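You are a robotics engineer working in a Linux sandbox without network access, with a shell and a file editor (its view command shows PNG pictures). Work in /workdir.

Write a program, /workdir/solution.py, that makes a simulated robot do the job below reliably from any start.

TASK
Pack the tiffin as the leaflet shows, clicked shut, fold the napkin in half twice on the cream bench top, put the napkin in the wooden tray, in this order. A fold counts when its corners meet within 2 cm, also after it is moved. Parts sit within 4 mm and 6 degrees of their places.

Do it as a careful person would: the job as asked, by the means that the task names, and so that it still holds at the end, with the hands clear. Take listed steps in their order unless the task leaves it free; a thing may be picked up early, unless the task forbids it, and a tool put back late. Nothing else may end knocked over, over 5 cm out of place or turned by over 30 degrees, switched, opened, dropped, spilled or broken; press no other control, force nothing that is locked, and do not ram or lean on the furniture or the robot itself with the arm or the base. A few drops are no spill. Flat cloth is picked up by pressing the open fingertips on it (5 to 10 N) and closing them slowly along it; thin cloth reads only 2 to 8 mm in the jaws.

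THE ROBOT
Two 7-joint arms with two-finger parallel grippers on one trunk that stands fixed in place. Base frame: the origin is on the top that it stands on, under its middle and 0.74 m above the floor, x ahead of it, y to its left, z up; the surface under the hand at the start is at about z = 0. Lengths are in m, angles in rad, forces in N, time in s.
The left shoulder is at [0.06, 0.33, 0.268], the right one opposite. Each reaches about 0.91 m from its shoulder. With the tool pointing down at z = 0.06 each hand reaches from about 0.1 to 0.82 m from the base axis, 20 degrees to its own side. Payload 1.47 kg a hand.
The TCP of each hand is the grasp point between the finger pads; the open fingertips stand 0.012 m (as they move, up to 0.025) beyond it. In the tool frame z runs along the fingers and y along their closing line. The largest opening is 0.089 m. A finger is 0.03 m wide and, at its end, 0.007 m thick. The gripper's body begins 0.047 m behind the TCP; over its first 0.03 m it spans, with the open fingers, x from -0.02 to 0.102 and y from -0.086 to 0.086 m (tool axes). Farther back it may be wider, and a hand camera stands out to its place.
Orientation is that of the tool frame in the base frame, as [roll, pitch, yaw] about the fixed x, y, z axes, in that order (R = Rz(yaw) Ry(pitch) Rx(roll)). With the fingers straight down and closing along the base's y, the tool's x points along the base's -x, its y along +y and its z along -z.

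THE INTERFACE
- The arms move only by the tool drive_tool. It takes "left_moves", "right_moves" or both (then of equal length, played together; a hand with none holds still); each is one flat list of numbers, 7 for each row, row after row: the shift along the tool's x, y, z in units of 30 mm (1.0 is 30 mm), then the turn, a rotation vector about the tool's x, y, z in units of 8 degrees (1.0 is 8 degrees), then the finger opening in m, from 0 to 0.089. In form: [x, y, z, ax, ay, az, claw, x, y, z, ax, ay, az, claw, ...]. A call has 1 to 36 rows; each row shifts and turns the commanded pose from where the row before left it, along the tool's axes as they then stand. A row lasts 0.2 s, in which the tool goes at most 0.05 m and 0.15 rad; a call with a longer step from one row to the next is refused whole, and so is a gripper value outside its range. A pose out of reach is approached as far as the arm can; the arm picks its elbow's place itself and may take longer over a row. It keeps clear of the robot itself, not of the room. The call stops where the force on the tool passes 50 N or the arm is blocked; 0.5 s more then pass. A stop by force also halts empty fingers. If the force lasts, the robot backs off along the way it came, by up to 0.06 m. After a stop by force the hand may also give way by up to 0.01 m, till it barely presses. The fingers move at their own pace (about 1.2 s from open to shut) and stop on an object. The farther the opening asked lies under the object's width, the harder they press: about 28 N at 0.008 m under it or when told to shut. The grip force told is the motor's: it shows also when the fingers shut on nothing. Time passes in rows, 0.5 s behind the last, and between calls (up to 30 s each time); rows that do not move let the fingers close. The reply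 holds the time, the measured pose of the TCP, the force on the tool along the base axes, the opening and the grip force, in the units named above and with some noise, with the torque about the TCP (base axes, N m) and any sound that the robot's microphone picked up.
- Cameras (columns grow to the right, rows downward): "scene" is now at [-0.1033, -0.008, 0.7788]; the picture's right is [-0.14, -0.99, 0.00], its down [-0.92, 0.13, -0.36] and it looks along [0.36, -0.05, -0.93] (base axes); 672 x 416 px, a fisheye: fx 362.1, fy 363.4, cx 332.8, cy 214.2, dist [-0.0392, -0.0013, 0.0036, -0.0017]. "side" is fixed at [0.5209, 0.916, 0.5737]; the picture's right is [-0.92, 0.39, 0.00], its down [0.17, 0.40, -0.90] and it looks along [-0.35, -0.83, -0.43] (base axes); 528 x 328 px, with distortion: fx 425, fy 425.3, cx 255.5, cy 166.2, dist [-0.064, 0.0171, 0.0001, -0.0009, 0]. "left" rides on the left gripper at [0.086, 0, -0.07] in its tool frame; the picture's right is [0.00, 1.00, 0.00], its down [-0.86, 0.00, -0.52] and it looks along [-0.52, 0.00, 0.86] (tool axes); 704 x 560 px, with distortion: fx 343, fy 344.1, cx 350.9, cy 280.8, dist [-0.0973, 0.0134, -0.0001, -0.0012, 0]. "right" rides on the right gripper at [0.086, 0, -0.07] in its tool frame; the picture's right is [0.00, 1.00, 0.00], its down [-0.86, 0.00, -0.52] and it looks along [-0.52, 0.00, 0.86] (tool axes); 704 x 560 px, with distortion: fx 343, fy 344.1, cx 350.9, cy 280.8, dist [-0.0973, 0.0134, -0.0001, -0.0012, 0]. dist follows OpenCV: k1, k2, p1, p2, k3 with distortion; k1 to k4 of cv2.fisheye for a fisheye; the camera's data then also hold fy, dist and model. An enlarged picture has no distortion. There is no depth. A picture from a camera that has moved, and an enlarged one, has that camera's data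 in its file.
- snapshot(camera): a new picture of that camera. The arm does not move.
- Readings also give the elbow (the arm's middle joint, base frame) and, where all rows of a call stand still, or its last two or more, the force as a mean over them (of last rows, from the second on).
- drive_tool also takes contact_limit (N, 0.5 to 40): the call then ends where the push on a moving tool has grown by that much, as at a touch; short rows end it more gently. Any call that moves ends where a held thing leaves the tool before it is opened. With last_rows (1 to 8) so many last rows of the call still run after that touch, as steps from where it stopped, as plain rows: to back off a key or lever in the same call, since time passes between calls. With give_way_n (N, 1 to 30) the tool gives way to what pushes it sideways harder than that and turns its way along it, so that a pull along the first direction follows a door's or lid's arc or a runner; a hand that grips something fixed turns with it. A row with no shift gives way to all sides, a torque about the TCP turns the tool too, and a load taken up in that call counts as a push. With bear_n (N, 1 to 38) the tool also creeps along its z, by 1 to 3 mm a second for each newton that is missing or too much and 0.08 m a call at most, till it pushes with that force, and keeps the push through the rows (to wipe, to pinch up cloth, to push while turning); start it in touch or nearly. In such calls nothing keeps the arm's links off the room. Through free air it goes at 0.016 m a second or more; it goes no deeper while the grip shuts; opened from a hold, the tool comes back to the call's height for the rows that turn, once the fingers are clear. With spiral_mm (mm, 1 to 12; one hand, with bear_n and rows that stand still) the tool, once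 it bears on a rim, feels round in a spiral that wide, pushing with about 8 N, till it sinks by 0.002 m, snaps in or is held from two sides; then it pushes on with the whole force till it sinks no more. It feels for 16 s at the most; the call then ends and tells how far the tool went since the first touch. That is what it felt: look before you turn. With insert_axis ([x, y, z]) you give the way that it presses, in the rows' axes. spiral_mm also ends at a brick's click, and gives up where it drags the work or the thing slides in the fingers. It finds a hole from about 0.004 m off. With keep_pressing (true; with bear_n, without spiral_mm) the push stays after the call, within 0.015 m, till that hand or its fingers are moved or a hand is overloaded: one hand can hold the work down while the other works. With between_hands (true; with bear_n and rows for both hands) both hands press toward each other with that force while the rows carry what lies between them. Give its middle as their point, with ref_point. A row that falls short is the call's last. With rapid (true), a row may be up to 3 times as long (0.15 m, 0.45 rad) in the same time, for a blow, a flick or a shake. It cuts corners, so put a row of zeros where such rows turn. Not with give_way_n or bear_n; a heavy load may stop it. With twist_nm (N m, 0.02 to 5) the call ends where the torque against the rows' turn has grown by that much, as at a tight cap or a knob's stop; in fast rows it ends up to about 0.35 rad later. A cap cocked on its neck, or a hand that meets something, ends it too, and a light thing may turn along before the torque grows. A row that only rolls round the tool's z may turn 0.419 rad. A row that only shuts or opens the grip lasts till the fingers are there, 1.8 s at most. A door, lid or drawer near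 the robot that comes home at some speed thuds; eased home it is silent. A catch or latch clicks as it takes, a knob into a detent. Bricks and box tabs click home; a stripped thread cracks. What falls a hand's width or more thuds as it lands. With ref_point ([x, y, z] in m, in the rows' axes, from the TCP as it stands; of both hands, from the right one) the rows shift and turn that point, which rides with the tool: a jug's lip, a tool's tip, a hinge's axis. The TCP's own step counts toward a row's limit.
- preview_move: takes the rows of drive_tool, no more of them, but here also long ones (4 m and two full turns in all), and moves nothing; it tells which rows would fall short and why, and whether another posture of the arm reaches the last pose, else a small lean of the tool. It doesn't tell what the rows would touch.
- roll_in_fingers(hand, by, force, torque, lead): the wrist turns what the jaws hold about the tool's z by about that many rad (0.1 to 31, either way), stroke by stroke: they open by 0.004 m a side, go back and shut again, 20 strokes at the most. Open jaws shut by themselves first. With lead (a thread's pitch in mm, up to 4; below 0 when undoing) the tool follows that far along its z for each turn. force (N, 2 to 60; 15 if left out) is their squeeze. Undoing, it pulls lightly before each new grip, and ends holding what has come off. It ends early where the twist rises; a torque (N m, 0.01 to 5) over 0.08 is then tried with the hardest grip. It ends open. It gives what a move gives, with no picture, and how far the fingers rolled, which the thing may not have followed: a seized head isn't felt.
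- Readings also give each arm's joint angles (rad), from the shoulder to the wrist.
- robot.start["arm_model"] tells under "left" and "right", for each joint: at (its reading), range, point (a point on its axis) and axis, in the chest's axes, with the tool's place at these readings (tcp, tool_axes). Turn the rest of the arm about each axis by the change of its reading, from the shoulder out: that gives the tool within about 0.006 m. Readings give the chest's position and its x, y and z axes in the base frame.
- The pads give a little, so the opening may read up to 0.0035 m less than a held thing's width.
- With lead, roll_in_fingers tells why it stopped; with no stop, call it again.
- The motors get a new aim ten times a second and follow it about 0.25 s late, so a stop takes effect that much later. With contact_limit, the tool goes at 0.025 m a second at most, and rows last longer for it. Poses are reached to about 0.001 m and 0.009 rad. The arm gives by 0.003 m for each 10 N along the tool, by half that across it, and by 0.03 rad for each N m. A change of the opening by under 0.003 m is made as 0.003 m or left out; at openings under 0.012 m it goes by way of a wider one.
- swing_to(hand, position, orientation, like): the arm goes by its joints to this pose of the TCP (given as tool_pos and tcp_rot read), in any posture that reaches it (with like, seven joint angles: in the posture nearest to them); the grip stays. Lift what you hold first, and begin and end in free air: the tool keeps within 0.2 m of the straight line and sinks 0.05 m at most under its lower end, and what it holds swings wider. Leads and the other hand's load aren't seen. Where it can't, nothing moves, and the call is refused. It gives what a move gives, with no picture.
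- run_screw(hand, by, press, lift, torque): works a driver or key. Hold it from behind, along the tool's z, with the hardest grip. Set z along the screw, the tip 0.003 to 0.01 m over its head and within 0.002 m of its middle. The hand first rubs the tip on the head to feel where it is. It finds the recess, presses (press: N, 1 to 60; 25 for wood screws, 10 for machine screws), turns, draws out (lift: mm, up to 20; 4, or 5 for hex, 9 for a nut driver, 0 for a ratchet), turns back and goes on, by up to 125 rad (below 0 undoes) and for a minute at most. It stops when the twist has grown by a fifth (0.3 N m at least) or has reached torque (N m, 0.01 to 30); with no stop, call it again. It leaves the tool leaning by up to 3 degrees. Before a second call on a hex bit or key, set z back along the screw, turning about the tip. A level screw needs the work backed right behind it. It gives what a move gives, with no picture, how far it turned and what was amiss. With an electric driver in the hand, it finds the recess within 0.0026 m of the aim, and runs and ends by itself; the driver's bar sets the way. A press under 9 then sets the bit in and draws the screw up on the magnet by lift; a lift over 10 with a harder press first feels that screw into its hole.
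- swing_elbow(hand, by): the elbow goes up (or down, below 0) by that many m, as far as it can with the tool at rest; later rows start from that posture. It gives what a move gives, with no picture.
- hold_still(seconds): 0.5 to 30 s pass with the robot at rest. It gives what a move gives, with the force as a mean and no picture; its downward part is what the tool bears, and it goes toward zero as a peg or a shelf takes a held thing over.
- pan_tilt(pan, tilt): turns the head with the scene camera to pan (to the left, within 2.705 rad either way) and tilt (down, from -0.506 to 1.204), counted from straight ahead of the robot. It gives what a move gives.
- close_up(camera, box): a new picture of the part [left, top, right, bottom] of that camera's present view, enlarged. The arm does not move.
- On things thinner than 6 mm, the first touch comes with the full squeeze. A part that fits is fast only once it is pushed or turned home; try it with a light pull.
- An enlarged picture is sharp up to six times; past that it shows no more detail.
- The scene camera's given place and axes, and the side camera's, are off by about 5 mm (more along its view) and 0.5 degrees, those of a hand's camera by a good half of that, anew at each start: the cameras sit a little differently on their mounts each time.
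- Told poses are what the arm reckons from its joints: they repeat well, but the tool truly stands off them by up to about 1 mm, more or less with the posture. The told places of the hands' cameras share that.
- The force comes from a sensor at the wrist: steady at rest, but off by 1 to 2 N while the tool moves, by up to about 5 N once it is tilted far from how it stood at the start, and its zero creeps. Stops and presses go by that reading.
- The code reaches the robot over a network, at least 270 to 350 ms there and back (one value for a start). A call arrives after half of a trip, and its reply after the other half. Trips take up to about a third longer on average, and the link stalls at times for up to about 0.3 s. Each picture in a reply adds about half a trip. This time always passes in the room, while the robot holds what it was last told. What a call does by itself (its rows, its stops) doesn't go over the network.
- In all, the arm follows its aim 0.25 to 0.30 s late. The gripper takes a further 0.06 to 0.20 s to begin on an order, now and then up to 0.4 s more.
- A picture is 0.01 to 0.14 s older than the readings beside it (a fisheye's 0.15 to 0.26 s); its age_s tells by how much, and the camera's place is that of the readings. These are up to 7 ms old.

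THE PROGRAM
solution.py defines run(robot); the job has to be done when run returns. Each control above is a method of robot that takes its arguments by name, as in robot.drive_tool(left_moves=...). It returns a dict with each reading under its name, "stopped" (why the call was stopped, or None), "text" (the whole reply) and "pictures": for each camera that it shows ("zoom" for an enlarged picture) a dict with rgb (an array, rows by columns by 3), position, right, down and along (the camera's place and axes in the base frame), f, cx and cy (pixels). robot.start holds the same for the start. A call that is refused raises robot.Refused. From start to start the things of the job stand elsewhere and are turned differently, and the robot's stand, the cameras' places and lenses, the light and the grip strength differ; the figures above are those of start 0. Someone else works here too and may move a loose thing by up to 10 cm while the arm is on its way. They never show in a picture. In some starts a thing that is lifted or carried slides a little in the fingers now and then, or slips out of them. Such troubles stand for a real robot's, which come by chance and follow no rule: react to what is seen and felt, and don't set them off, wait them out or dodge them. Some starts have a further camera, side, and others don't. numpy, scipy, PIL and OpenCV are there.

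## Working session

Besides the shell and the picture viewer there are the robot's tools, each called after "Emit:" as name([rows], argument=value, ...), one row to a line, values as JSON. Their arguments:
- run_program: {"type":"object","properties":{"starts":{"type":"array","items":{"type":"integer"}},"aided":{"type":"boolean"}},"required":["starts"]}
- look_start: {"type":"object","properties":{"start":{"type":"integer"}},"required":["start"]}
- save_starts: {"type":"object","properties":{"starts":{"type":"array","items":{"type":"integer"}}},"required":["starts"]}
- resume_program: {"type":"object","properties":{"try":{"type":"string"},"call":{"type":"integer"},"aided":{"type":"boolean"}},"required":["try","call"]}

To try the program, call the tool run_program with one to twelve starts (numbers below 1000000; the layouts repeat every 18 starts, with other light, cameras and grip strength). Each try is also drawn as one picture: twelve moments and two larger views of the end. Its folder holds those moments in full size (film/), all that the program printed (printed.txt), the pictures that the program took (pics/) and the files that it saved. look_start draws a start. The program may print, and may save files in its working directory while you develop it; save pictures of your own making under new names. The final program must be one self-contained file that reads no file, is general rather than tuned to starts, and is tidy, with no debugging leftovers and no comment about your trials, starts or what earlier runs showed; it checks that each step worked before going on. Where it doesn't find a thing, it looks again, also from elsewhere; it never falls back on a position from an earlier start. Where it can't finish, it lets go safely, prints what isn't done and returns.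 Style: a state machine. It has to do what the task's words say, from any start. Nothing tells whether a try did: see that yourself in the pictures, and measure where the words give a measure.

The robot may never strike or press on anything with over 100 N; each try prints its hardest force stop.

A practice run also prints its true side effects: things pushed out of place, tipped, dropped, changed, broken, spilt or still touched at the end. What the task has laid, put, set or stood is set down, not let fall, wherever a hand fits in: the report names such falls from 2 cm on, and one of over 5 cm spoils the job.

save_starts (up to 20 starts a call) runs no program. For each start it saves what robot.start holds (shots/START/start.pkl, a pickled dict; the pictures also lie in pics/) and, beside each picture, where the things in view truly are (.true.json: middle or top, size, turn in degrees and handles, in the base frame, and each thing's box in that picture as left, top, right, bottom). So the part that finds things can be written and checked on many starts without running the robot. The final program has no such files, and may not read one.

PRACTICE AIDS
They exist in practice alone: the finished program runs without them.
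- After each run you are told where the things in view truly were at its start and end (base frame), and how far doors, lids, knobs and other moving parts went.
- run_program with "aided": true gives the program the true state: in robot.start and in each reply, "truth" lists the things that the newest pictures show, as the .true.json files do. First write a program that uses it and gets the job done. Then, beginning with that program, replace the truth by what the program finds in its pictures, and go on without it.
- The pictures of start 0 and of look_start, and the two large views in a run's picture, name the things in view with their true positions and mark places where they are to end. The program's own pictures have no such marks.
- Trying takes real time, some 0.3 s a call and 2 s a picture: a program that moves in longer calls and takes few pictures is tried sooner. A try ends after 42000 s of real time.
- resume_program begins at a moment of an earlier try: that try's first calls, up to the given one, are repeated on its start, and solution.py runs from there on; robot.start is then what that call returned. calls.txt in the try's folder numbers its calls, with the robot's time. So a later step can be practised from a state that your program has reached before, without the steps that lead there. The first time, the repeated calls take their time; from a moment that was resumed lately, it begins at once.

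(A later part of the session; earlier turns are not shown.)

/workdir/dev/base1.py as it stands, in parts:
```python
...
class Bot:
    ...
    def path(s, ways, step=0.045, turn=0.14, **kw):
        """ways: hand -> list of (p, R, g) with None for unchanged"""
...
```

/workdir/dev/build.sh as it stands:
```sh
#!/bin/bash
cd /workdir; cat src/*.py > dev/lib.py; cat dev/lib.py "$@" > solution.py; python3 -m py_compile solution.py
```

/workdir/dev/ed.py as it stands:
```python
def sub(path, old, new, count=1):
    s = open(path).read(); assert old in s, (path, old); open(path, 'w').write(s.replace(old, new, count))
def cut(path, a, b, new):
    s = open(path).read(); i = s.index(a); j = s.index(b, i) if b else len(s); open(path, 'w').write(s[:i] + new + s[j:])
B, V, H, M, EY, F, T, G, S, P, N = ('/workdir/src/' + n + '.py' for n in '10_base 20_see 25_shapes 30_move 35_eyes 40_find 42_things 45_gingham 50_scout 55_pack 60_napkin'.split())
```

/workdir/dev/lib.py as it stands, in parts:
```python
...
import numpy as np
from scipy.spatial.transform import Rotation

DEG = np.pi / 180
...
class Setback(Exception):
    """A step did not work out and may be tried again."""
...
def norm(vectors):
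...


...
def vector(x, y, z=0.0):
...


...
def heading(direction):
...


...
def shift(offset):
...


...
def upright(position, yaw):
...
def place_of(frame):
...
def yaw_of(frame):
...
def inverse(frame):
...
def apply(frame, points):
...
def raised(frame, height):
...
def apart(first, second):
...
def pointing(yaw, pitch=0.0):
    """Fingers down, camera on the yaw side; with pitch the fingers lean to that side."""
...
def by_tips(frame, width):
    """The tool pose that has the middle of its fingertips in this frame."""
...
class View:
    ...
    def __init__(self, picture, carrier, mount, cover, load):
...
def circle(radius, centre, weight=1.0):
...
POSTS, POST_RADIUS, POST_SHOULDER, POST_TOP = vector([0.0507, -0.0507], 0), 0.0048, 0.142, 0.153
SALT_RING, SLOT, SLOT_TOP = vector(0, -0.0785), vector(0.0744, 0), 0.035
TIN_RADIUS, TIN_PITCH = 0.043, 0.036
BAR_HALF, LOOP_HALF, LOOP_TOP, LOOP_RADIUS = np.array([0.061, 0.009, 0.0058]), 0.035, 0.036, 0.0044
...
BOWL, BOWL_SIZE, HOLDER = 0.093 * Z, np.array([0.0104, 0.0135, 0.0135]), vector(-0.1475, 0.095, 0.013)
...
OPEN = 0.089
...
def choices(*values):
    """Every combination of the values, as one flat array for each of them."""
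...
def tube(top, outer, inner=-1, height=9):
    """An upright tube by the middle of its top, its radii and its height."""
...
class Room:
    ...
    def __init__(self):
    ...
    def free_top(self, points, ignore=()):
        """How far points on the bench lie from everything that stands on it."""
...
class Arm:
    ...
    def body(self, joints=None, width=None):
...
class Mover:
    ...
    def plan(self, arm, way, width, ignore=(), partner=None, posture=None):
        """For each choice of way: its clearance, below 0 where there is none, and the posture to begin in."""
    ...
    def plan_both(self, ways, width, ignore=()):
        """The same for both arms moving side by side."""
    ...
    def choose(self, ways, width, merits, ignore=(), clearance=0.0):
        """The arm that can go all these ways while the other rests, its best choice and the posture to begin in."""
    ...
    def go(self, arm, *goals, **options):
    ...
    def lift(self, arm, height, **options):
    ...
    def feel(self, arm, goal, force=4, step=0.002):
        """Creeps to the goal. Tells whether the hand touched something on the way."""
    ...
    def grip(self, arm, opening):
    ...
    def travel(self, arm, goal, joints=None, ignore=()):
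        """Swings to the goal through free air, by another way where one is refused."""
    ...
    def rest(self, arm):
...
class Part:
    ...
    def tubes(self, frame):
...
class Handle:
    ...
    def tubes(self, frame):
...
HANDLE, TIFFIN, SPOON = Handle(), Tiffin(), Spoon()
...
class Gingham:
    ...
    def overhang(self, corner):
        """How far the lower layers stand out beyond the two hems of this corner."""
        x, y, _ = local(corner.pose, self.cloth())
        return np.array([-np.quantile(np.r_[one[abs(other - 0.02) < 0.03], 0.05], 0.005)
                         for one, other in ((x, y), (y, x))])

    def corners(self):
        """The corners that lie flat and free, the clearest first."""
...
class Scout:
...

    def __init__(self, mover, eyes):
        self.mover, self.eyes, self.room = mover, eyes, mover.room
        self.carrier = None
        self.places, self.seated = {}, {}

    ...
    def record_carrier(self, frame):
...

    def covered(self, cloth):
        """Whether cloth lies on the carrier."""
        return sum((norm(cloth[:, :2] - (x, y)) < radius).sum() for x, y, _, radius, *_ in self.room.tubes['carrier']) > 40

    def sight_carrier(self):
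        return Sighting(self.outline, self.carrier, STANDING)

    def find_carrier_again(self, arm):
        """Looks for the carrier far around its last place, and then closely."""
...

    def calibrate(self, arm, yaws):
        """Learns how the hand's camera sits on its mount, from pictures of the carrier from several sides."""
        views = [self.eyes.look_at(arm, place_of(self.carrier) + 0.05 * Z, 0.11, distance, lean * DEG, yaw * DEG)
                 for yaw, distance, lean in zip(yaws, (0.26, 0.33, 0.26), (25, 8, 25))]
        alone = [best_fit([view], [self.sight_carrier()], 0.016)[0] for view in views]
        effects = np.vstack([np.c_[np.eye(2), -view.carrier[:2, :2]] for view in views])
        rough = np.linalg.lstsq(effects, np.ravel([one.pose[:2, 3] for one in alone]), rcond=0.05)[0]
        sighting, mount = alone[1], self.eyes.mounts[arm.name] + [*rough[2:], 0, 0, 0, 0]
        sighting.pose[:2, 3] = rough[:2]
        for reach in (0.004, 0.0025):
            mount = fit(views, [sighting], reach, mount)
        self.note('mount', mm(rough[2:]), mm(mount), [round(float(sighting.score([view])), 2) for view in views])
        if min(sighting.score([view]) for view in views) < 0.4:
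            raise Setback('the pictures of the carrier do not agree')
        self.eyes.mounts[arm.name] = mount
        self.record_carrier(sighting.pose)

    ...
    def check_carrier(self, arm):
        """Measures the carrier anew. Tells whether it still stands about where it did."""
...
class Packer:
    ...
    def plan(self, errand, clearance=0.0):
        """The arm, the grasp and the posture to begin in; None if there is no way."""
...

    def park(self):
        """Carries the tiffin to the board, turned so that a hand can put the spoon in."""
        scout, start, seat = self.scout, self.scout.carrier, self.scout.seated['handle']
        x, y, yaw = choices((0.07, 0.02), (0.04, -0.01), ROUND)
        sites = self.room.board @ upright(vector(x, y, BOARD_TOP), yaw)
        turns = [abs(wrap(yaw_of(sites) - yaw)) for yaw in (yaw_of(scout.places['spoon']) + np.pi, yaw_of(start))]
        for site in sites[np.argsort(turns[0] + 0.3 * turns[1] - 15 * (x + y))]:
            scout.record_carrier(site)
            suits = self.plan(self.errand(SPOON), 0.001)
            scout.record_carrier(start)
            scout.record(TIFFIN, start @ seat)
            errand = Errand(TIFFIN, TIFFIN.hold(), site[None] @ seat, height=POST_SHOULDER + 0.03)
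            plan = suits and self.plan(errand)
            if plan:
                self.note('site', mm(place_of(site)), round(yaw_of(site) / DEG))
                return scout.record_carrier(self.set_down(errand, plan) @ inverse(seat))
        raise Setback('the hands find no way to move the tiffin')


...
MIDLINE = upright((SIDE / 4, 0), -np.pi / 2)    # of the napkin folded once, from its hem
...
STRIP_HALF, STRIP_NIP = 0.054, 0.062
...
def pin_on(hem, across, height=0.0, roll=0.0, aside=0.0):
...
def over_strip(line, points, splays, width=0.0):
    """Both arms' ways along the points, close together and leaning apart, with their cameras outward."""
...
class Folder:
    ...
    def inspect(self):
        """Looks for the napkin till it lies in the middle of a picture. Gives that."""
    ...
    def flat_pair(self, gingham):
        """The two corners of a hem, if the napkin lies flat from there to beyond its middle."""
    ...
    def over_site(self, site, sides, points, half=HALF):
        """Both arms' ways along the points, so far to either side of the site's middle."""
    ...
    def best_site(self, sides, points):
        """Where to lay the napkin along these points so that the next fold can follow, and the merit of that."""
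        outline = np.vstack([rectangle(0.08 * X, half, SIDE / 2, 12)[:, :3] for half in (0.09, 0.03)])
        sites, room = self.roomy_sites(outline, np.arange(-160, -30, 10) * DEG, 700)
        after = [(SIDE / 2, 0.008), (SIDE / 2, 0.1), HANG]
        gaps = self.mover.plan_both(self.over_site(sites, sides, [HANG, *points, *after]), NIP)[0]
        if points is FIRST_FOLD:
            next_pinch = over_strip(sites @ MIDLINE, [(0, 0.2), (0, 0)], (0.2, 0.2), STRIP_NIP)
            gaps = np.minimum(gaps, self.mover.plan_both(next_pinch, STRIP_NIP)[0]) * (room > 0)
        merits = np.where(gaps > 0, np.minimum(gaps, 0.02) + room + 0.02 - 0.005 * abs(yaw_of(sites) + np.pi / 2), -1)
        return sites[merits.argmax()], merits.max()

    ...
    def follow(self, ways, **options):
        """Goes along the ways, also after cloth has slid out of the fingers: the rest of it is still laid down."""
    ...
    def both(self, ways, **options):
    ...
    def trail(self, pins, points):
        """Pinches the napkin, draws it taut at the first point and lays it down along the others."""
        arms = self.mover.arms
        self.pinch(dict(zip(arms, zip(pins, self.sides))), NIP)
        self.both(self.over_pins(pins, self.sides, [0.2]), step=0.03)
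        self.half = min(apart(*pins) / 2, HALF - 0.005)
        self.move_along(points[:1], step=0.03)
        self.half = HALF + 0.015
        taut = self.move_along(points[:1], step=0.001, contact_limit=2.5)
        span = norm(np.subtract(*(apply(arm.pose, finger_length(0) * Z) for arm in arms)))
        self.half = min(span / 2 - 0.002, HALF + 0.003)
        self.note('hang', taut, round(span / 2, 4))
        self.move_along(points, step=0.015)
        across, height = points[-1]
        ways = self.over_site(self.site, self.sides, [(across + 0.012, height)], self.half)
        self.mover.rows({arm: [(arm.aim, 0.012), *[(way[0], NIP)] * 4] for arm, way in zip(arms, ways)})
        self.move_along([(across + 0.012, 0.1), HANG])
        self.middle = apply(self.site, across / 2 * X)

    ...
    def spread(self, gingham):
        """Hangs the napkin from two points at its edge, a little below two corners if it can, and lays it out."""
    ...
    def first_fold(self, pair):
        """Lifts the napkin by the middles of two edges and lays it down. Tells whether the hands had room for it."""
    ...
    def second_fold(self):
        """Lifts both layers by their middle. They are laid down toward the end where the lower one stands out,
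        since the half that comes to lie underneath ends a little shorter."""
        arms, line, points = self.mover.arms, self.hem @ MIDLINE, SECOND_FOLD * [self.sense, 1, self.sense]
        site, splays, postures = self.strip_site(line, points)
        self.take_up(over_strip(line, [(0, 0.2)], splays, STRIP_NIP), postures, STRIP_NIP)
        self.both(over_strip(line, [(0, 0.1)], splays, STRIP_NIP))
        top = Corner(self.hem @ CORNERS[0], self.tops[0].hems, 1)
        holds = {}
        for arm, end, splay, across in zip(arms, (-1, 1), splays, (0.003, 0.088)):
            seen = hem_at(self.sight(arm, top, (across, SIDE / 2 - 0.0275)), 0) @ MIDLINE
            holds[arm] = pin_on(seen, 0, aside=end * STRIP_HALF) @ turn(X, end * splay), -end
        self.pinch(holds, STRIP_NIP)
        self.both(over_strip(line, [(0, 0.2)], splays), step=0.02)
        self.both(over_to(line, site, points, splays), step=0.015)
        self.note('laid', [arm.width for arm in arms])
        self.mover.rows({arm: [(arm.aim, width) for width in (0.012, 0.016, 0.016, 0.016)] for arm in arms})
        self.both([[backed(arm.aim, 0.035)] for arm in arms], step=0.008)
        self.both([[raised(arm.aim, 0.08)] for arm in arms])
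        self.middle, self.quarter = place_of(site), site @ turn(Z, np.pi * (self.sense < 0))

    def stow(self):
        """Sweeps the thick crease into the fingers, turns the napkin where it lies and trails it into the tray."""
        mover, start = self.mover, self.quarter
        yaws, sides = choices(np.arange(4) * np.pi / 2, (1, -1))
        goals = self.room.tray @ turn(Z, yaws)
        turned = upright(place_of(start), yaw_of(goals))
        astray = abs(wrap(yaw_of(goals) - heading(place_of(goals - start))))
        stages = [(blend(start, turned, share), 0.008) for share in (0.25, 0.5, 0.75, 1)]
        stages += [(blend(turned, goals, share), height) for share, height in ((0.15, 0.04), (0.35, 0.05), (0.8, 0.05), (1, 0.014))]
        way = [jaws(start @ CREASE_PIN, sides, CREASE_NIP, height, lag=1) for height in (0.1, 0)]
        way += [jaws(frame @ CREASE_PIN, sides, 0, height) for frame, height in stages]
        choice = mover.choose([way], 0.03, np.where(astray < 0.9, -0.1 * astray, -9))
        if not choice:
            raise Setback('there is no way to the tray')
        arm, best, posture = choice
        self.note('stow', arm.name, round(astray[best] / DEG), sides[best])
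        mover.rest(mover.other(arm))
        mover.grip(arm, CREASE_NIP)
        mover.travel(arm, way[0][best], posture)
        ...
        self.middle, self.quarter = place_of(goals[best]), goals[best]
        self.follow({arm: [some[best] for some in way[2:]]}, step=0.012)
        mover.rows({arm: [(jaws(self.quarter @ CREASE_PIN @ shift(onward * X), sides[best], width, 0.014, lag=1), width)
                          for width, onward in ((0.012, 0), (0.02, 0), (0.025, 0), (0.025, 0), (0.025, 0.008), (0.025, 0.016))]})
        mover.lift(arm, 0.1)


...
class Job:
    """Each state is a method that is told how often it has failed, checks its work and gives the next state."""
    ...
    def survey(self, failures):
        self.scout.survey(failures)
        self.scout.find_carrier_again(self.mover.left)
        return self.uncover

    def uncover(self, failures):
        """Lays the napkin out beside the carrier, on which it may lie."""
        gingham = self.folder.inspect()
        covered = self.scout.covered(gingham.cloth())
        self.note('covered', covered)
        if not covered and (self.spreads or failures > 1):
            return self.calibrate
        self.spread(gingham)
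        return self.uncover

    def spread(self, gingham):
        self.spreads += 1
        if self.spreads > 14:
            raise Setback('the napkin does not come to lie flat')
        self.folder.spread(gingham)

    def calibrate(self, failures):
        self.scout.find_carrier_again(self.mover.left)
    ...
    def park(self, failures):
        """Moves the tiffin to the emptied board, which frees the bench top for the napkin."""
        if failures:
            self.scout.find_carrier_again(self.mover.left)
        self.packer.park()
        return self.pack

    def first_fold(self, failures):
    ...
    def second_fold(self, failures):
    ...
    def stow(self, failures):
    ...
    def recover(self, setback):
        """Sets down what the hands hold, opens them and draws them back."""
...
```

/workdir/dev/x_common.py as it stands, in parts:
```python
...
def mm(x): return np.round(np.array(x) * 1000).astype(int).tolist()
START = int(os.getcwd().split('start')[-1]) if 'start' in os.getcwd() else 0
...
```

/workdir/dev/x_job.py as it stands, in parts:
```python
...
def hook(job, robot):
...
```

View /workdir/v/a.png

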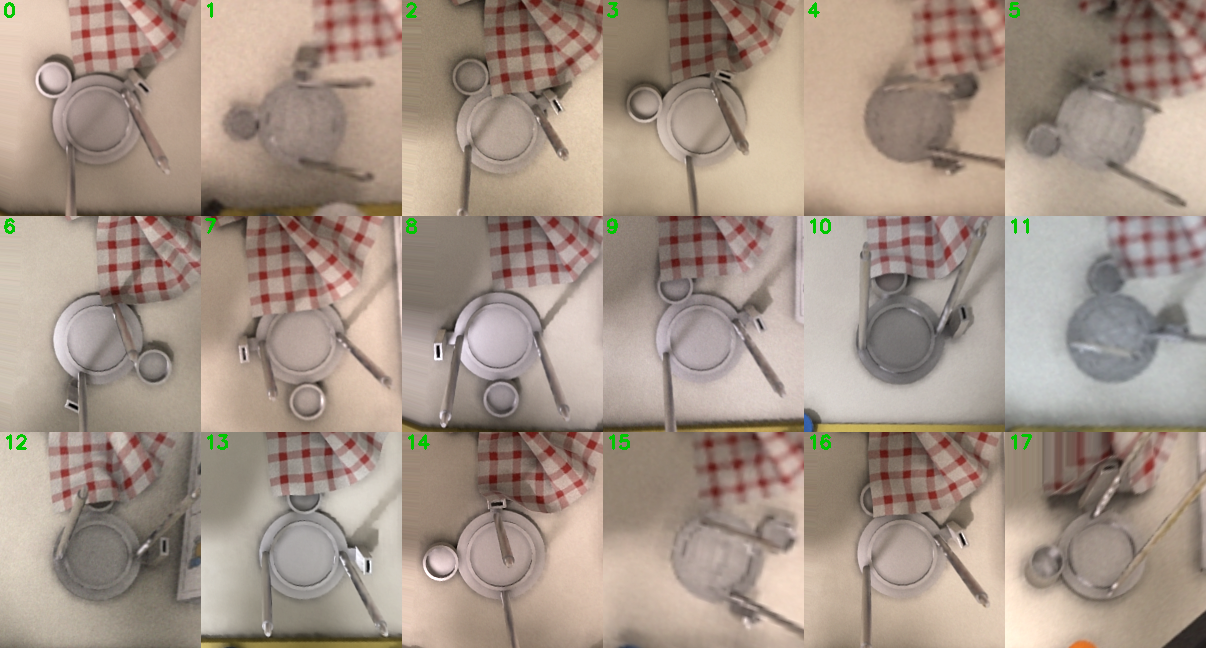

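```bash
cd /workdir; PYTHONPATH=dev python3 - <<'EOF'
from ed import *
J='/workdir/src/70_job.py'
sub(B,"from scipy.spatial.transform import Rotation","from scipy.spatial import KDTree\nfrom scipy.spatial.transform import Rotation")
cut(J,"    def uncover(self, failures):","    def calibrate(",'''    def uncover(self, failures):
        """Frees the carrier if the napkin lies on it."""
        for _ in range(3):
            cloth = KDTree(self.folder.inspect().cloth()[:, :2])
            if len(self.scout.covered(cloth)) < 3:
                return self.calibrate
            self.packer.draw_out(cloth)
            self.scout.find_carrier_again(self.mover.left)
        raise Setback('the napkin stays on the carrier')

''')
sub(J,"""        self.spread(gingham)
        return self.first_fold
""","""        self.spreads += 1
        if self.spreads > 14:
            raise Setback('the napkin does not come to lie flat')
        self.folder.spread(gingham)
        return self.first_fold
""")
sub(J,"""        self.scout.find_carrier_again(self.mover.left)
        for arm, first in""","""        if failures:
            self.scout.find_carrier_again(self.mover.left)
        for arm, first in""")
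cut(S,"    def covered(self, cloth):","    def sight_carrier",'''    def covered(self, cloth):
        """The points of the carrier's footprint that lie under the cloth."""
        points = apply(self.carrier, FOOTPRINT)
        return points[cloth.query(points[:, :2])[0] < 0.003]

''')
sub(H,"TIN_RADIUS, TIN_PITCH =","FOOTPRINT = np.vstack([circle(0.058, 0 * Z), circle(0.023, SALT_RING), circle(0.012, SLOT)])[:, :3]\nTIN_RADIUS, TIN_PITCH =")
sub(P,"    def park(self):",'''    def draw_out(self, cloth):
        """Takes the empty carrier by a post and draws it out from under the cloth, no farther than needed."""
        mover, start = self.mover, self.scout.carrier
        x, y, yaw = choices(np.arange(0.27, 0.39, 0.01), np.arange(0, 0.1, 0.01), np.arange(-60, 61, 15) * DEG)
        sites = upright(vector(x, start[1, 3] + y), yaw_of(start) + yaw)
        points = apply(sites, FOOTPRINT)
        room = np.minimum(self.room.free_top(points, ['carrier']), cloth.query(points[..., :2])[0] - 0.006).min(1)
        merits = 5 * np.minimum(room, 0.016) - apart(sites, start) - 0.04 * abs(yaw)
        site, post, side = choices(np.argsort(-merits)[:20], (0, 1), np.array([90, -90, 60, -60, 120, -120]) * DEG)
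        grasps = by_tips(shift(POSTS[post] + (POST_SHOULDER - 0.03) * Z) @ pointing(side), 2 * POST_RADIUS)
        way = [raised(start @ grasps, 0.07), start @ grasps, sites[site] @ grasps, raised(sites[site] @ grasps, 0.07)]
        choice = mover.choose([way], 0.04, merits[site] + 0.02 * abs(np.sin(side)), ['carrier'])
        if not choice:
            raise Setback('the hands find no way to move the carrier')
        arm, best, posture = choice
        above, pick, put, _ = (frames[best] for frames in way)
        self.note('draw', arm.name, mm(place_of(sites[site[best]] - start)), round(yaw[site[best]] / DEG), mm(room[site[best]]))
        mover.rest(mover.other(arm))
        mover.travel(arm, above, posture)
        mover.grip(arm, 0.04)
        if not self.scout.check_carrier(arm) or mover.feel(arm, pick, 5, 0.005):
            raise Setback('the carrier is no longer where it was')
        mover.grip(arm, 0)
        self.note('grip', arm.width)
        if arm.width > POST_RADIUS:
            mover.go(arm, raised(pick, 0.002), raised(put, 0.002), put, step=0.008)
            self.scout.record_carrier(sites[site[best]])
        mover.grip(arm, 0.03)
        mover.lift(arm, 0.07)

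    def park(self):''')
sub(G,"""        return np.array([-np.quantile(np.r_[one[abs(other - 0.02) < 0.03], 0.05], 0.005)
                         for one, other in ((x, y), (y, x))])""","""        return np.array([-np.sort(np.r_[one[abs(other - 0.025) < 0.04], [0.05] * 8])[7] for one, other in ((x, y), (y, x))])""")
sub(N,"""        across, height = points[-1]
        ways = self.over_site(self.site, self.sides, [(across + 0.012, height)], self.half)
""","""        across, *manner = points[-1]
        ways = self.over_site(self.site, self.sides, [(across + 0.012, *manner)], self.half)
""")
sub(N,"""            gaps = np.minimum(gaps, self.mover.plan_both(next_pinch, STRIP_NIP)[0]) * (room > 0)
        merits = np.where(gaps > 0,""","""            gaps = np.minimum(gaps, self.mover.plan_both(next_pinch, STRIP_NIP)[0])
        merits = np.where((gaps > 0) & (room > 0),""")
sub(N,"pin_on(seen, 0, aside=end * STRIP_HALF)","pin_on(seen, self.offsets[end > 0], aside=end * STRIP_HALF)")
sub(N,"    def __init__(self, mover, eyes):\n        self.mover, self.eyes, self.room = mover, eyes, mover.room\n        self.middle","    offsets = 0, 0\n\n    def __init__(self, mover, eyes):\n        self.mover, self.eyes, self.room = mover, eyes, mover.room\n        self.middle")
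sub(N,"""        self.both(over_strip(line, [(0, 0.2)], splays), step=0.02)
""","""        self.both(over_strip(line, [(0, 0.2)], splays), step=0.02)
        self.note('hung')
""")
sub(N,"""        self.follow({arm: [some[best] for some in way[2:]]}, step=0.012)
""","""        self.follow({arm: [some[best] for some in way[2:8]]}, step=0.012)
        self.note('mid')
        self.follow({arm: [some[best] for some in way[8:]]}, step=0.012)
        self.note('end')
""")
EOF
grep -n "def circle" -A6 src/20_see.py; cat > dev/e_n.py <<'EOF'
# napkin-only experiment: the empty carrier is put beyond the board; VARIANTS[START] sets globals
def away(job):
    m,k=job.mover,job.scout; arm=m.left; start=k.carrier; b=m.room.board
    post,side=choices((0,1),np.array([90,-90])*DEG); g=by_tips(shift(POSTS[post]+0.112*Z)@pointing(side),0.0096)
    goal=upright((0.4,b[1,3]+0.26,0),yaw_of(start)); mid=upright((0.38,start[1,3],0.08),yaw_of(start))
    way=[raised(start@g,0.07),start@g,raised(start@g,0.08),mid@g,raised(goal@g,0.08),raised(goal@g,0.004)]
    gaps,post=m.plan(arm,way,0.04,['carrier'],m.right.body(m.resting[m.right],OPEN)); i=gaps.argmax(); way=[w[i] for w in way]
    m.rest(m.right); m.travel(arm,way[0],post[i]); m.grip(arm,0.04); m.go(arm,way[1]); m.grip(arm,0)
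    with suppress(Setback): m.go(arm,*way[2:],step=0.025)
    m.grip(arm,0.04); m.lift(arm,0.1); k.record_carrier(goal)
    m.room.tubes['parts']=[tube(apply(b,(dx,0,0.05)),0.11) for dx in (-0.06,0.06)]+SPOON.tubes(b@shift(HOLDER))
def napkin_notes(job,s):
    f=job.folder; old=f.note; st={}
    def layers(tag):
        c=s.corners(); i0,i1=st['top']; j0,j1=[(2*a-b)%4 for a,b in ((i0,i1),(i1,i0))]
        if tag=='strip':
            c=apply(inverse(f.hem),c); d=c[[j0,j1]]-c[[i0,i1]]; st['s']=-d[:,1].mean()
            return f'S short{mm(d[:,0])} along{mm(d[:,1])} z{mm(c[:,2].max())}'.replace(', ',',')
        order=[i1,j1,j0,i0] if f.sense>0 else [i0,j0,j1,i1]
        fr=f.quarter if tag!='hung' and tag!='laid' else st['fr']
        if tag in ('hung','laid'): fr=upright(place_of(f.mover.left.pose),heading(place_of(f.mover.right.pose-f.mover.left.pose))-np.pi/2*f.sense)
        c=apply(inverse(fr),c)[order]; d=c[1:]-c[0]
        return f'{tag} x{mm(-d[:,2] if tag=="hung" else -d[:,0])} y{mm(d[:,1]*f.sense)}'.replace(', ',',')+(f' gap{mm(d[:,0])}'.replace(', ',',') if tag=='hung' else f' ={mm(spread(c))}')
    def note(tag,*a):
        old(tag,*a)
        if tag=='sight' and 'top' not in st and job.stage==1: st['c']=s.corners()
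        if tag=='w' and job.stage==1:
            st['top']=[int(norm(st['c']-place_of(t.pose)).argmin()) for t in f.tops]
        st['fr']=None
        if tag in ('strip','hung','quarter','mid','end') and 'top' in st: print(layers(tag),*([f'seen{mm(a[2] if tag=="quarter" else 0)}'[:0]]),end='| ')
        if tag=='w' and job.stage>1: print('w',mm(np.array(a[0])*10),end=' ')
        if tag=='laid': print('w',mm(np.array(a[0])*10),end=' ')
    f.note=note; return st
def attempt(step,*a):
    try: return step(*a)
    except Setback as e: print(f'[{step.__name__}: {str(e)[:60]}]',end=' ')
def run(robot):
    try:
        job=Job(robot); s=hook(job,robot); f=job.folder; name,values=VARIANTS[START]; print(name,end=': ')
        for key,value in values.items(): setattr(f,key,value) if key.islower() else globals().update({key:value})
        for n in range(3):
            if attempt(job.survey,n): break
        attempt(job.uncover,0); job.calibrate(0); away(job); st=napkin_notes(job,s); job.stage=0
        for n in range(4):
            g=f.inspect(); pair=f.flat_pair(g)
            if pair: break
            try: f.spread(g)
            except Setback as e: print('[spread',str(e)[:40],']',end=' '); job.recover(e)
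        print('spreads',n,end=' '); job.stage=1; job.note('STATE','first_fold'); f.first_fold(pair); job.stage=2
        attempt(f.check_strip); seen=f.sense; f.sense=int(np.sign(st['s']))*values.get('want',-1); f.offsets=[-np.sign(st['s'])*d*LINE_SIGN for d in values.get('toward',(0,0))]
        job.note('STATE','second_fold'); f.second_fold(); attempt(f.check_quarter,0); job.note('STATE','stow'); job.stow(0); attempt(job.check_tray,0)
    except Exception: print(traceback.format_exc()[-300:])
EOF
python3 - <<'EOF'
import sys; sys.path.insert(0,'/workdir/dev')
import subprocess; subprocess.run('/workdir/dev/build.sh')
from lib import *
print(MIDLINE[:3,0], apply(MIDLINE,(0.01,0,0)), apply(pin_on(MIDLINE,0.01),(0,0,0)), len(FOOTPRINT))
EOF
```

```text
132:def circle(radius, centre, weight=1.0):
133-    count = int(np.clip(radius / 0.0005, 10, 64))
134-    outward = towards(np.arange(count) * 2 * np.pi / count)
135-    return lines(centre + radius * outward, np.cross(Z, outward), weight)
136-
137-
138-def polygon(corners, count, weight=1.0):
[ 1.11022302e-16 -1.00000000e+00  0.00000000e+00] [ 0.075 -0.01   0.   ] [ 0.075 -0.01   0.   ] 134
```

```bash
cd /workdir; ls; wc -l src/*.py; cat dev/e_n.py; cat dev/x_job.py; cat dev/x_common.py
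```

```text
__pycache__
dev
pics
runs
shots
solution.py
src
start0
v
   139 src/10_base.py
   274 src/20_see.py
    68 src/25_shapes.py
   454 src/30_move.py
    58 src/35_eyes.py
    69 src/40_find.py
   183 src/42_things.py
   130 src/45_gingham.py
   231 src/50_scout.py
   404 src/55_pack.py
   382 src/60_napkin.py
   138 src/70_job.py
  2530 total
# napkin-only experiment: the empty carrier is put beyond the board; VARIANTS[START] sets globals
def away(job):
    m,k=job.mover,job.scout; arm=m.left; start=k.carrier; b=m.room.board
    post,side=choices((0,1),np.array([90,-90])*DEG); g=by_tips(shift(POSTS[post]+0.112*Z)@pointing(side),0.0096)
    goal=upright((0.4,b[1,3]+0.26,0),yaw_of(start)); mid=upright((0.38,start[1,3],0.08),yaw_of(start))
    way=[raised(start@g,0.07),start@g,raised(start@g,0.08),mid@g,raised(goal@g,0.08),raised(goal@g,0.004)]
    gaps,post=m.plan(arm,way,0.04,['carrier'],m.right.body(m.resting[m.right],OPEN)); i=gaps.argmax(); way=[w[i] for w in way]
    m.rest(m.right); m.travel(arm,way[0],post[i]); m.grip(arm,0.04); m.go(arm,way[1]); m.grip(arm,0)
    with suppress(Setback): m.go(arm,*way[2:],step=0.025)
    m.grip(arm,0.04); m.lift(arm,0.1); k.record_carrier(goal)
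    m.room.tubes['parts']=[tube(apply(b,(dx,0,0.05)),0.11) for dx in (-0.06,0.06)]+SPOON.tubes(b@shift(HOLDER))
def napkin_notes(job,s):
    f=job.folder; old=f.note; st={}
    def layers(tag):
        c=s.corners(); i0,i1=st['top']; j0,j1=[(2*a-b)%4 for a,b in ((i0,i1),(i1,i0))]
        if tag=='strip':
            c=apply(inverse(f.hem),c); d=c[[j0,j1]]-c[[i0,i1]]; st['s']=-d[:,1].mean()
            return f'S short{mm(d[:,0])} along{mm(d[:,1])} z{mm(c[:,2].max())}'.replace(', ',',')
        order=[i1,j1,j0,i0] if f.sense>0 else [i0,j0,j1,i1]
        fr=f.quarter if tag!='hung' and tag!='laid' else st['fr']
        if tag in ('hung','laid'): fr=upright(place_of(f.mover.left.pose),heading(place_of(f.mover.right.pose-f.mover.left.pose))-np.pi/2*f.sense)
        c=apply(inverse(fr),c)[order]; d=c[1:]-c[0]
        return f'{tag} x{mm(-d[:,2] if tag=="hung" else -d[:,0])} y{mm(d[:,1]*f.sense)}'.replace(', ',',')+(f' gap{mm(d[:,0])}'.replace(', ',',') if tag=='hung' else f' ={mm(spread(c))}')
    def note(tag,*a):
        old(tag,*a)
        if tag=='sight' and 'top' not in st and job.stage==1: st['c']=s.corners()
        if tag=='w' and job.stage==1:
            st['top']=[int(norm(st['c']-place_of(t.pose)).argmin()) for t in f.tops]
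        st['fr']=None
        if tag in ('strip','hung','quarter','mid','end') and 'top' in st: print(layers(tag),*([f'seen{mm(a[2] if tag=="quarter" else 0)}'[:0]]),end='| ')
        if tag=='w' and job.stage>1: print('w',mm(np.array(a[0])*10),end=' ')
        if tag=='laid': print('w',mm(np.array(a[0])*10),end=' ')
    f.note=note; return st
def attempt(step,*a):
    try: return step(*a)
    except Setback as e: print(f'[{step.__name__}: {str(e)[:60]}]',end=' ')
def run(robot):
    try:
        job=Job(robot); s=hook(job,robot); f=job.folder; name,values=VARIANTS[START]; print(name,end=': ')
        for key,value in values.items(): setattr(f,key,value) if key.islower() else globals().update({key:value})
        for n in range(3):
            if attempt(job.survey,n): break
        attempt(job.uncover,0); job.calibrate(0); away(job); st=napkin_notes(job,s); job.stage=0
        for n in range(4):
            g=f.inspect(); pair=f.flat_pair(g)
            if pair: break
            try: f.spread(g)
            except Setback as e: print('[spread',str(e)[:40],']',end=' '); job.recover(e)
        print('spreads',n,end=' '); job.stage=1; job.note('STATE','first_fold'); f.first_fold(pair); job.stage=2
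        attempt(f.check_strip); seen=f.sense; f.sense=int(np.sign(st['s']))*values.get('want',-1); f.offsets=[-np.sign(st['s'])*d*LINE_SIGN for d in values.get('toward',(0,0))]
        job.note('STATE','second_fold'); f.second_fold(); attempt(f.check_quarter,0); job.note('STATE','stow'); job.stow(0); attempt(job.check_tray,0)
    except Exception: print(traceback.format_exc()[-300:])

import pickle, traceback
def hook(job, robot):
    m, e, k, p, f = job.mover, job.eyes, job.scout, job.packer, job.folder
    s = Spy(m, robot); log = open('log.txt', 'a')
    def true_carrier():
        t = s.t['tiffin carrier']; return upright([*t['centre'][:2], t['foot_top_z'][0]], t['yaw'] * DEG) @ shift([-0.011, 0.022, 0])
    def note(tag, *a):
        a = list(a)
        try:
            if tag in ('find', 'confirm', 'seat'):
                part, frame = a[:2]; t = s.t[{'cover': 'steel cover', 'handle': 'carrying handle', 'spoon': 'tiffin spoon', 'carrier': 'carrying handle'}.get(part.name, part.name)]
                if frame is not None:
                    own = {'handle': 0.0185 * Z, 'carrier': 0.0185 * Z, 'spoon': (0.005, 0, 0.053)}.get(part.name) if part.name in ('handle', 'spoon', 'carrier') else part.height / 2 * Z
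                    frame = mm(apply(frame, own) - t['centre'])
                a[:2] = part.name, frame
                if tag == 'seat': a += ['true', mm(apply(inverse(true_carrier()), t['centre']) - part.seat), t['tilt']]
            if tag == 'check': d = inverse(true_carrier()) @ a[0]; a[0] = (mm(place_of(d)[:2]), round(float(yaw_of(d) / DEG), 1))
            if tag in ('strip', 'quarter'):
                c = apply(inverse(f.hem if tag == 'strip' else f.quarter), np.array(s.t['napkin']['own_corners']))
                a += ['true', str(mm(c)).replace(' ', ''), *([mm(spread(c))] if tag == 'quarter' else [])]
        except KeyError: a = [x.name if hasattr(x, 'name') else mm(place_of(x)) if getattr(x, 'shape', 0) == (4, 4) else x for x in a]
        if tag == 'STATE':
            a += ['call', BASE[0] + s.n]
            pickle.dump(dict(state=a[0], room=m.room.__dict__, mounts=e.mounts, whites=e.whites, carrier=k.carrier, places=k.places, seated=k.seated, tried=p.tried, clicked=p.clicked, waiting=[q.name for q in job.waiting], spreads=job.spreads, to_do=job.to_do, aims=[(q.aim, q.opening) for q in m.arms],
                             folder={n: ([(c.pose, c.hems, c.score) for c in v] if n == 'tops' and v else v) for n, v in f.__dict__.items() if n in ('middle', 'hem', 'tops', 'sense', 'quarter')}), open(f'st_{BASE[0] + s.n}.pkl', 'wb'))
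        print(f'{getattr(s, "time", 0):.0f}', tag, *a, file=log, flush=True)
    k.note = p.note = m.note = f.note = job.note = note
    return s
BASE = [0]
def revive(job, path):
    m, e, k, p, f = job.mover, job.eyes, job.scout, job.packer, job.folder
    d = pickle.load(open(path, 'rb')); m.room.__dict__.update(d['room']); e.mounts, e.whites = d['mounts'], d['whites']; k.carrier, k.places, k.seated = d['carrier'], d['places'], d['seated']
    p.tried, p.clicked = d.get('tried', {}), d.get('clicked', set()); job.waiting = [NAMED[n] for n in d.get('waiting', [n.name for n in PARTS if n.name not in k.seated])]; job.spreads = d.get('spreads', 0)
    job.to_do = d.get('to_do', job.to_do); f.__dict__.update(d.get('folder', {}))
    if f.tops: f.tops = [Corner(*c) for c in f.tops]
    for arm, (aim, opening) in zip(m.arms, d.get('aims', [])): arm.aim, arm.opening = aim, opening
    return d.get('state')
def mend_start(robot):
    st = dict(pickle.load(open(f'/workdir/shots/{START % 18}/start.pkl', 'rb'))); st.update({k: v for k, v in robot.start.items() if k not in ('pictures', 'truth')})
    st['truth'] = robot.start.get('truth', []); robot.start = st
RESUME = {}
def run(robot):
    try:
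        if START in RESUME:
            assert robot.start['time_s'] > 1, 'resume driver on a fresh start'
            r, call, *more = RESUME[START]; mend_start(robot); job = Job(robot); BASE[0] = call; hook(job, robot)
            state = revive(job, f'/workdir/runs/{r:03d}_start{START}/' + (more[0] if more else f'st_{call}.pkl')); job.eyes.look('left'); job.eyes.look('right')
            job.run(getattr(job, more[1] if more[1:] else state))
        else: job = Job(robot); hook(job, robot); job.run(job.survey)
    except Exception: print(traceback.format_exc()[-700:])

import os
np.set_printoptions(precision=3, suppress=True, linewidth=200)
class Spy:
    def __init__(self, m, robot):
        self.t = {t['name']: t for t in robot.start.get('truth', [])}; self.m = m; call = m.call; self.n = 0
        def spy(control, **kw):
            try: r = call(control, **kw)
            except Setback as why: print('REFUSED', str(why)[:250], *([mm(kw['position']), np.round(kw['like'], 2), 'from', mm(place_of(m.arms[kw['hand'] == 'right'].pose)), np.round(m.arms[kw['hand'] == 'right'].joints, 2)] if 'like' in kw else []), file=open('log.txt', 'a')); raise
            self.n += 1
            for t in r.get('truth', []): self.t[t['name']] = t
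            if 'time_s' in r: self.time = r['time_s']
            self.text = r['text']
            return r
        m.call = spy
    def corners(self, cam='scene'):
        self.m.call('snapshot', camera=cam); return np.array(self.t['napkin']['own_corners'])
def spread(c): return norm(c[:, None] - c).max()
def mm(x): return np.round(np.array(x) * 1000).astype(int).tolist()
START = int(os.getcwd().split('start')[-1]) if 'start' in os.getcwd() else 0
def room_from_truth(room, t, packed=True):
    k = t['tiffin carrier']; C = upright([*k['centre'][:2], 0], k['yaw']*DEG) @ shift([-0.011, 0.022, 0])
    f = lambda x, y: tuple(apply(C, [x, y, 0])[:2])
    T = lambda x, y, r, z: tube((*f(x, y), z), r)
    room.tubes['carrier'] = [T(0, 0, 0.058, 0.008), T(0, -0.0785, 0.023, 0.012), T(0.0744, 0, 0.013, 0.037), T(0.0507, 0, 0.007, 0.155), T(-0.0507, 0, 0.007, 0.155)]
    room.tubes['tiffin'] = [T(0, 0, 0.06, 0.185), T(0, -0.0785, 0.023, 0.045), T(0.0744, 0, 0.015, 0.125)]
    k = t['napkin tray']; room.tray = upright([*k['top'][:2], 0], k['yaw']*DEG)
    k = t.get('yellow chopping board', {'centre': [0.35, 0.475] if t.get('tiffin spoon', {'centre': [1]})['centre'][0] > 0.18 else [0.3, 0.525], 'yaw': -90}); room.board = upright([*k['centre'][:2], 0], (k['yaw']+90)*DEG)
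    k = t['leaflet']; room.leaflet = upright([*k['centre'][:2], 0], (k['yaw']+90)*DEG) @ shift([-0.0965, 0, 0])
    room.right = min(-0.44, room.tray[1, 3] - 0.18); room.front = t['cream bench top']['top'][0] + 0.38
    return C
def why(m, arm, goals, width, ignore=(), partner=NOBODY):
    goals = in_pieces([goals], 0.1, 0.6)[0]; out = []
    for swing in (0, 1, -1):
        joints = arm.seeds(goals[0][None], swing)
        for n, g in enumerate(goals):
            joints, ok = arm.solve(g[None], joints)
            if not ok[0]: out.append(f'ik@{n}/{len(goals)} {np.round(joints[0], 1)}'); break
            column, upper, fore, _, hand = arm.balls(joints[0], width); links = np.vstack([upper, fore])
            terms = dict(hand=m.room.gap(hand, ignore), links=m.room.gap(links) - 0.01, self=ball_gap(hand, np.vstack([column, upper, MAST])) - 0.012, mast=ball_gap(links, MAST) - 0.015, fore=ball_gap(fore, column) + 0.01, partner=ball_gap(np.vstack([links, hand]), partner) - 0.016)
            k = min(terms, key=terms.get)
            if terms[k] < 0: out.append(f'{k}{mm(terms[k])}@{n}/{len(goals)}'); break
        else: return 'ok'
    return ','.join(out)
def setup(robot):
    m = Mover(robot); s = Spy(m, robot); e = Eyes(m); f = Folder(m, e)
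    room_from_truth(m.room, s.t)
    def note(*a):
        c = s.corners() if a[0] in ('back', 'over', 'done', 'done2', 'hung', 'done3') else None
        if c is not None:
            c = apply(inverse(f.sheet), c)
            if a[0] in ('hung', 'done3'): c = c - c.mean(0)
        print(*a, *([] if c is None else [str(mm(c)).replace(' ', '')]), *([mm(spread(c))] if a[0] in ('done2', 'done3') else []), end='\n' if a[0] in ('done', 'done2', 'done3') else '; ')
        return c
    f.note = note
    return m, s, e, f
```

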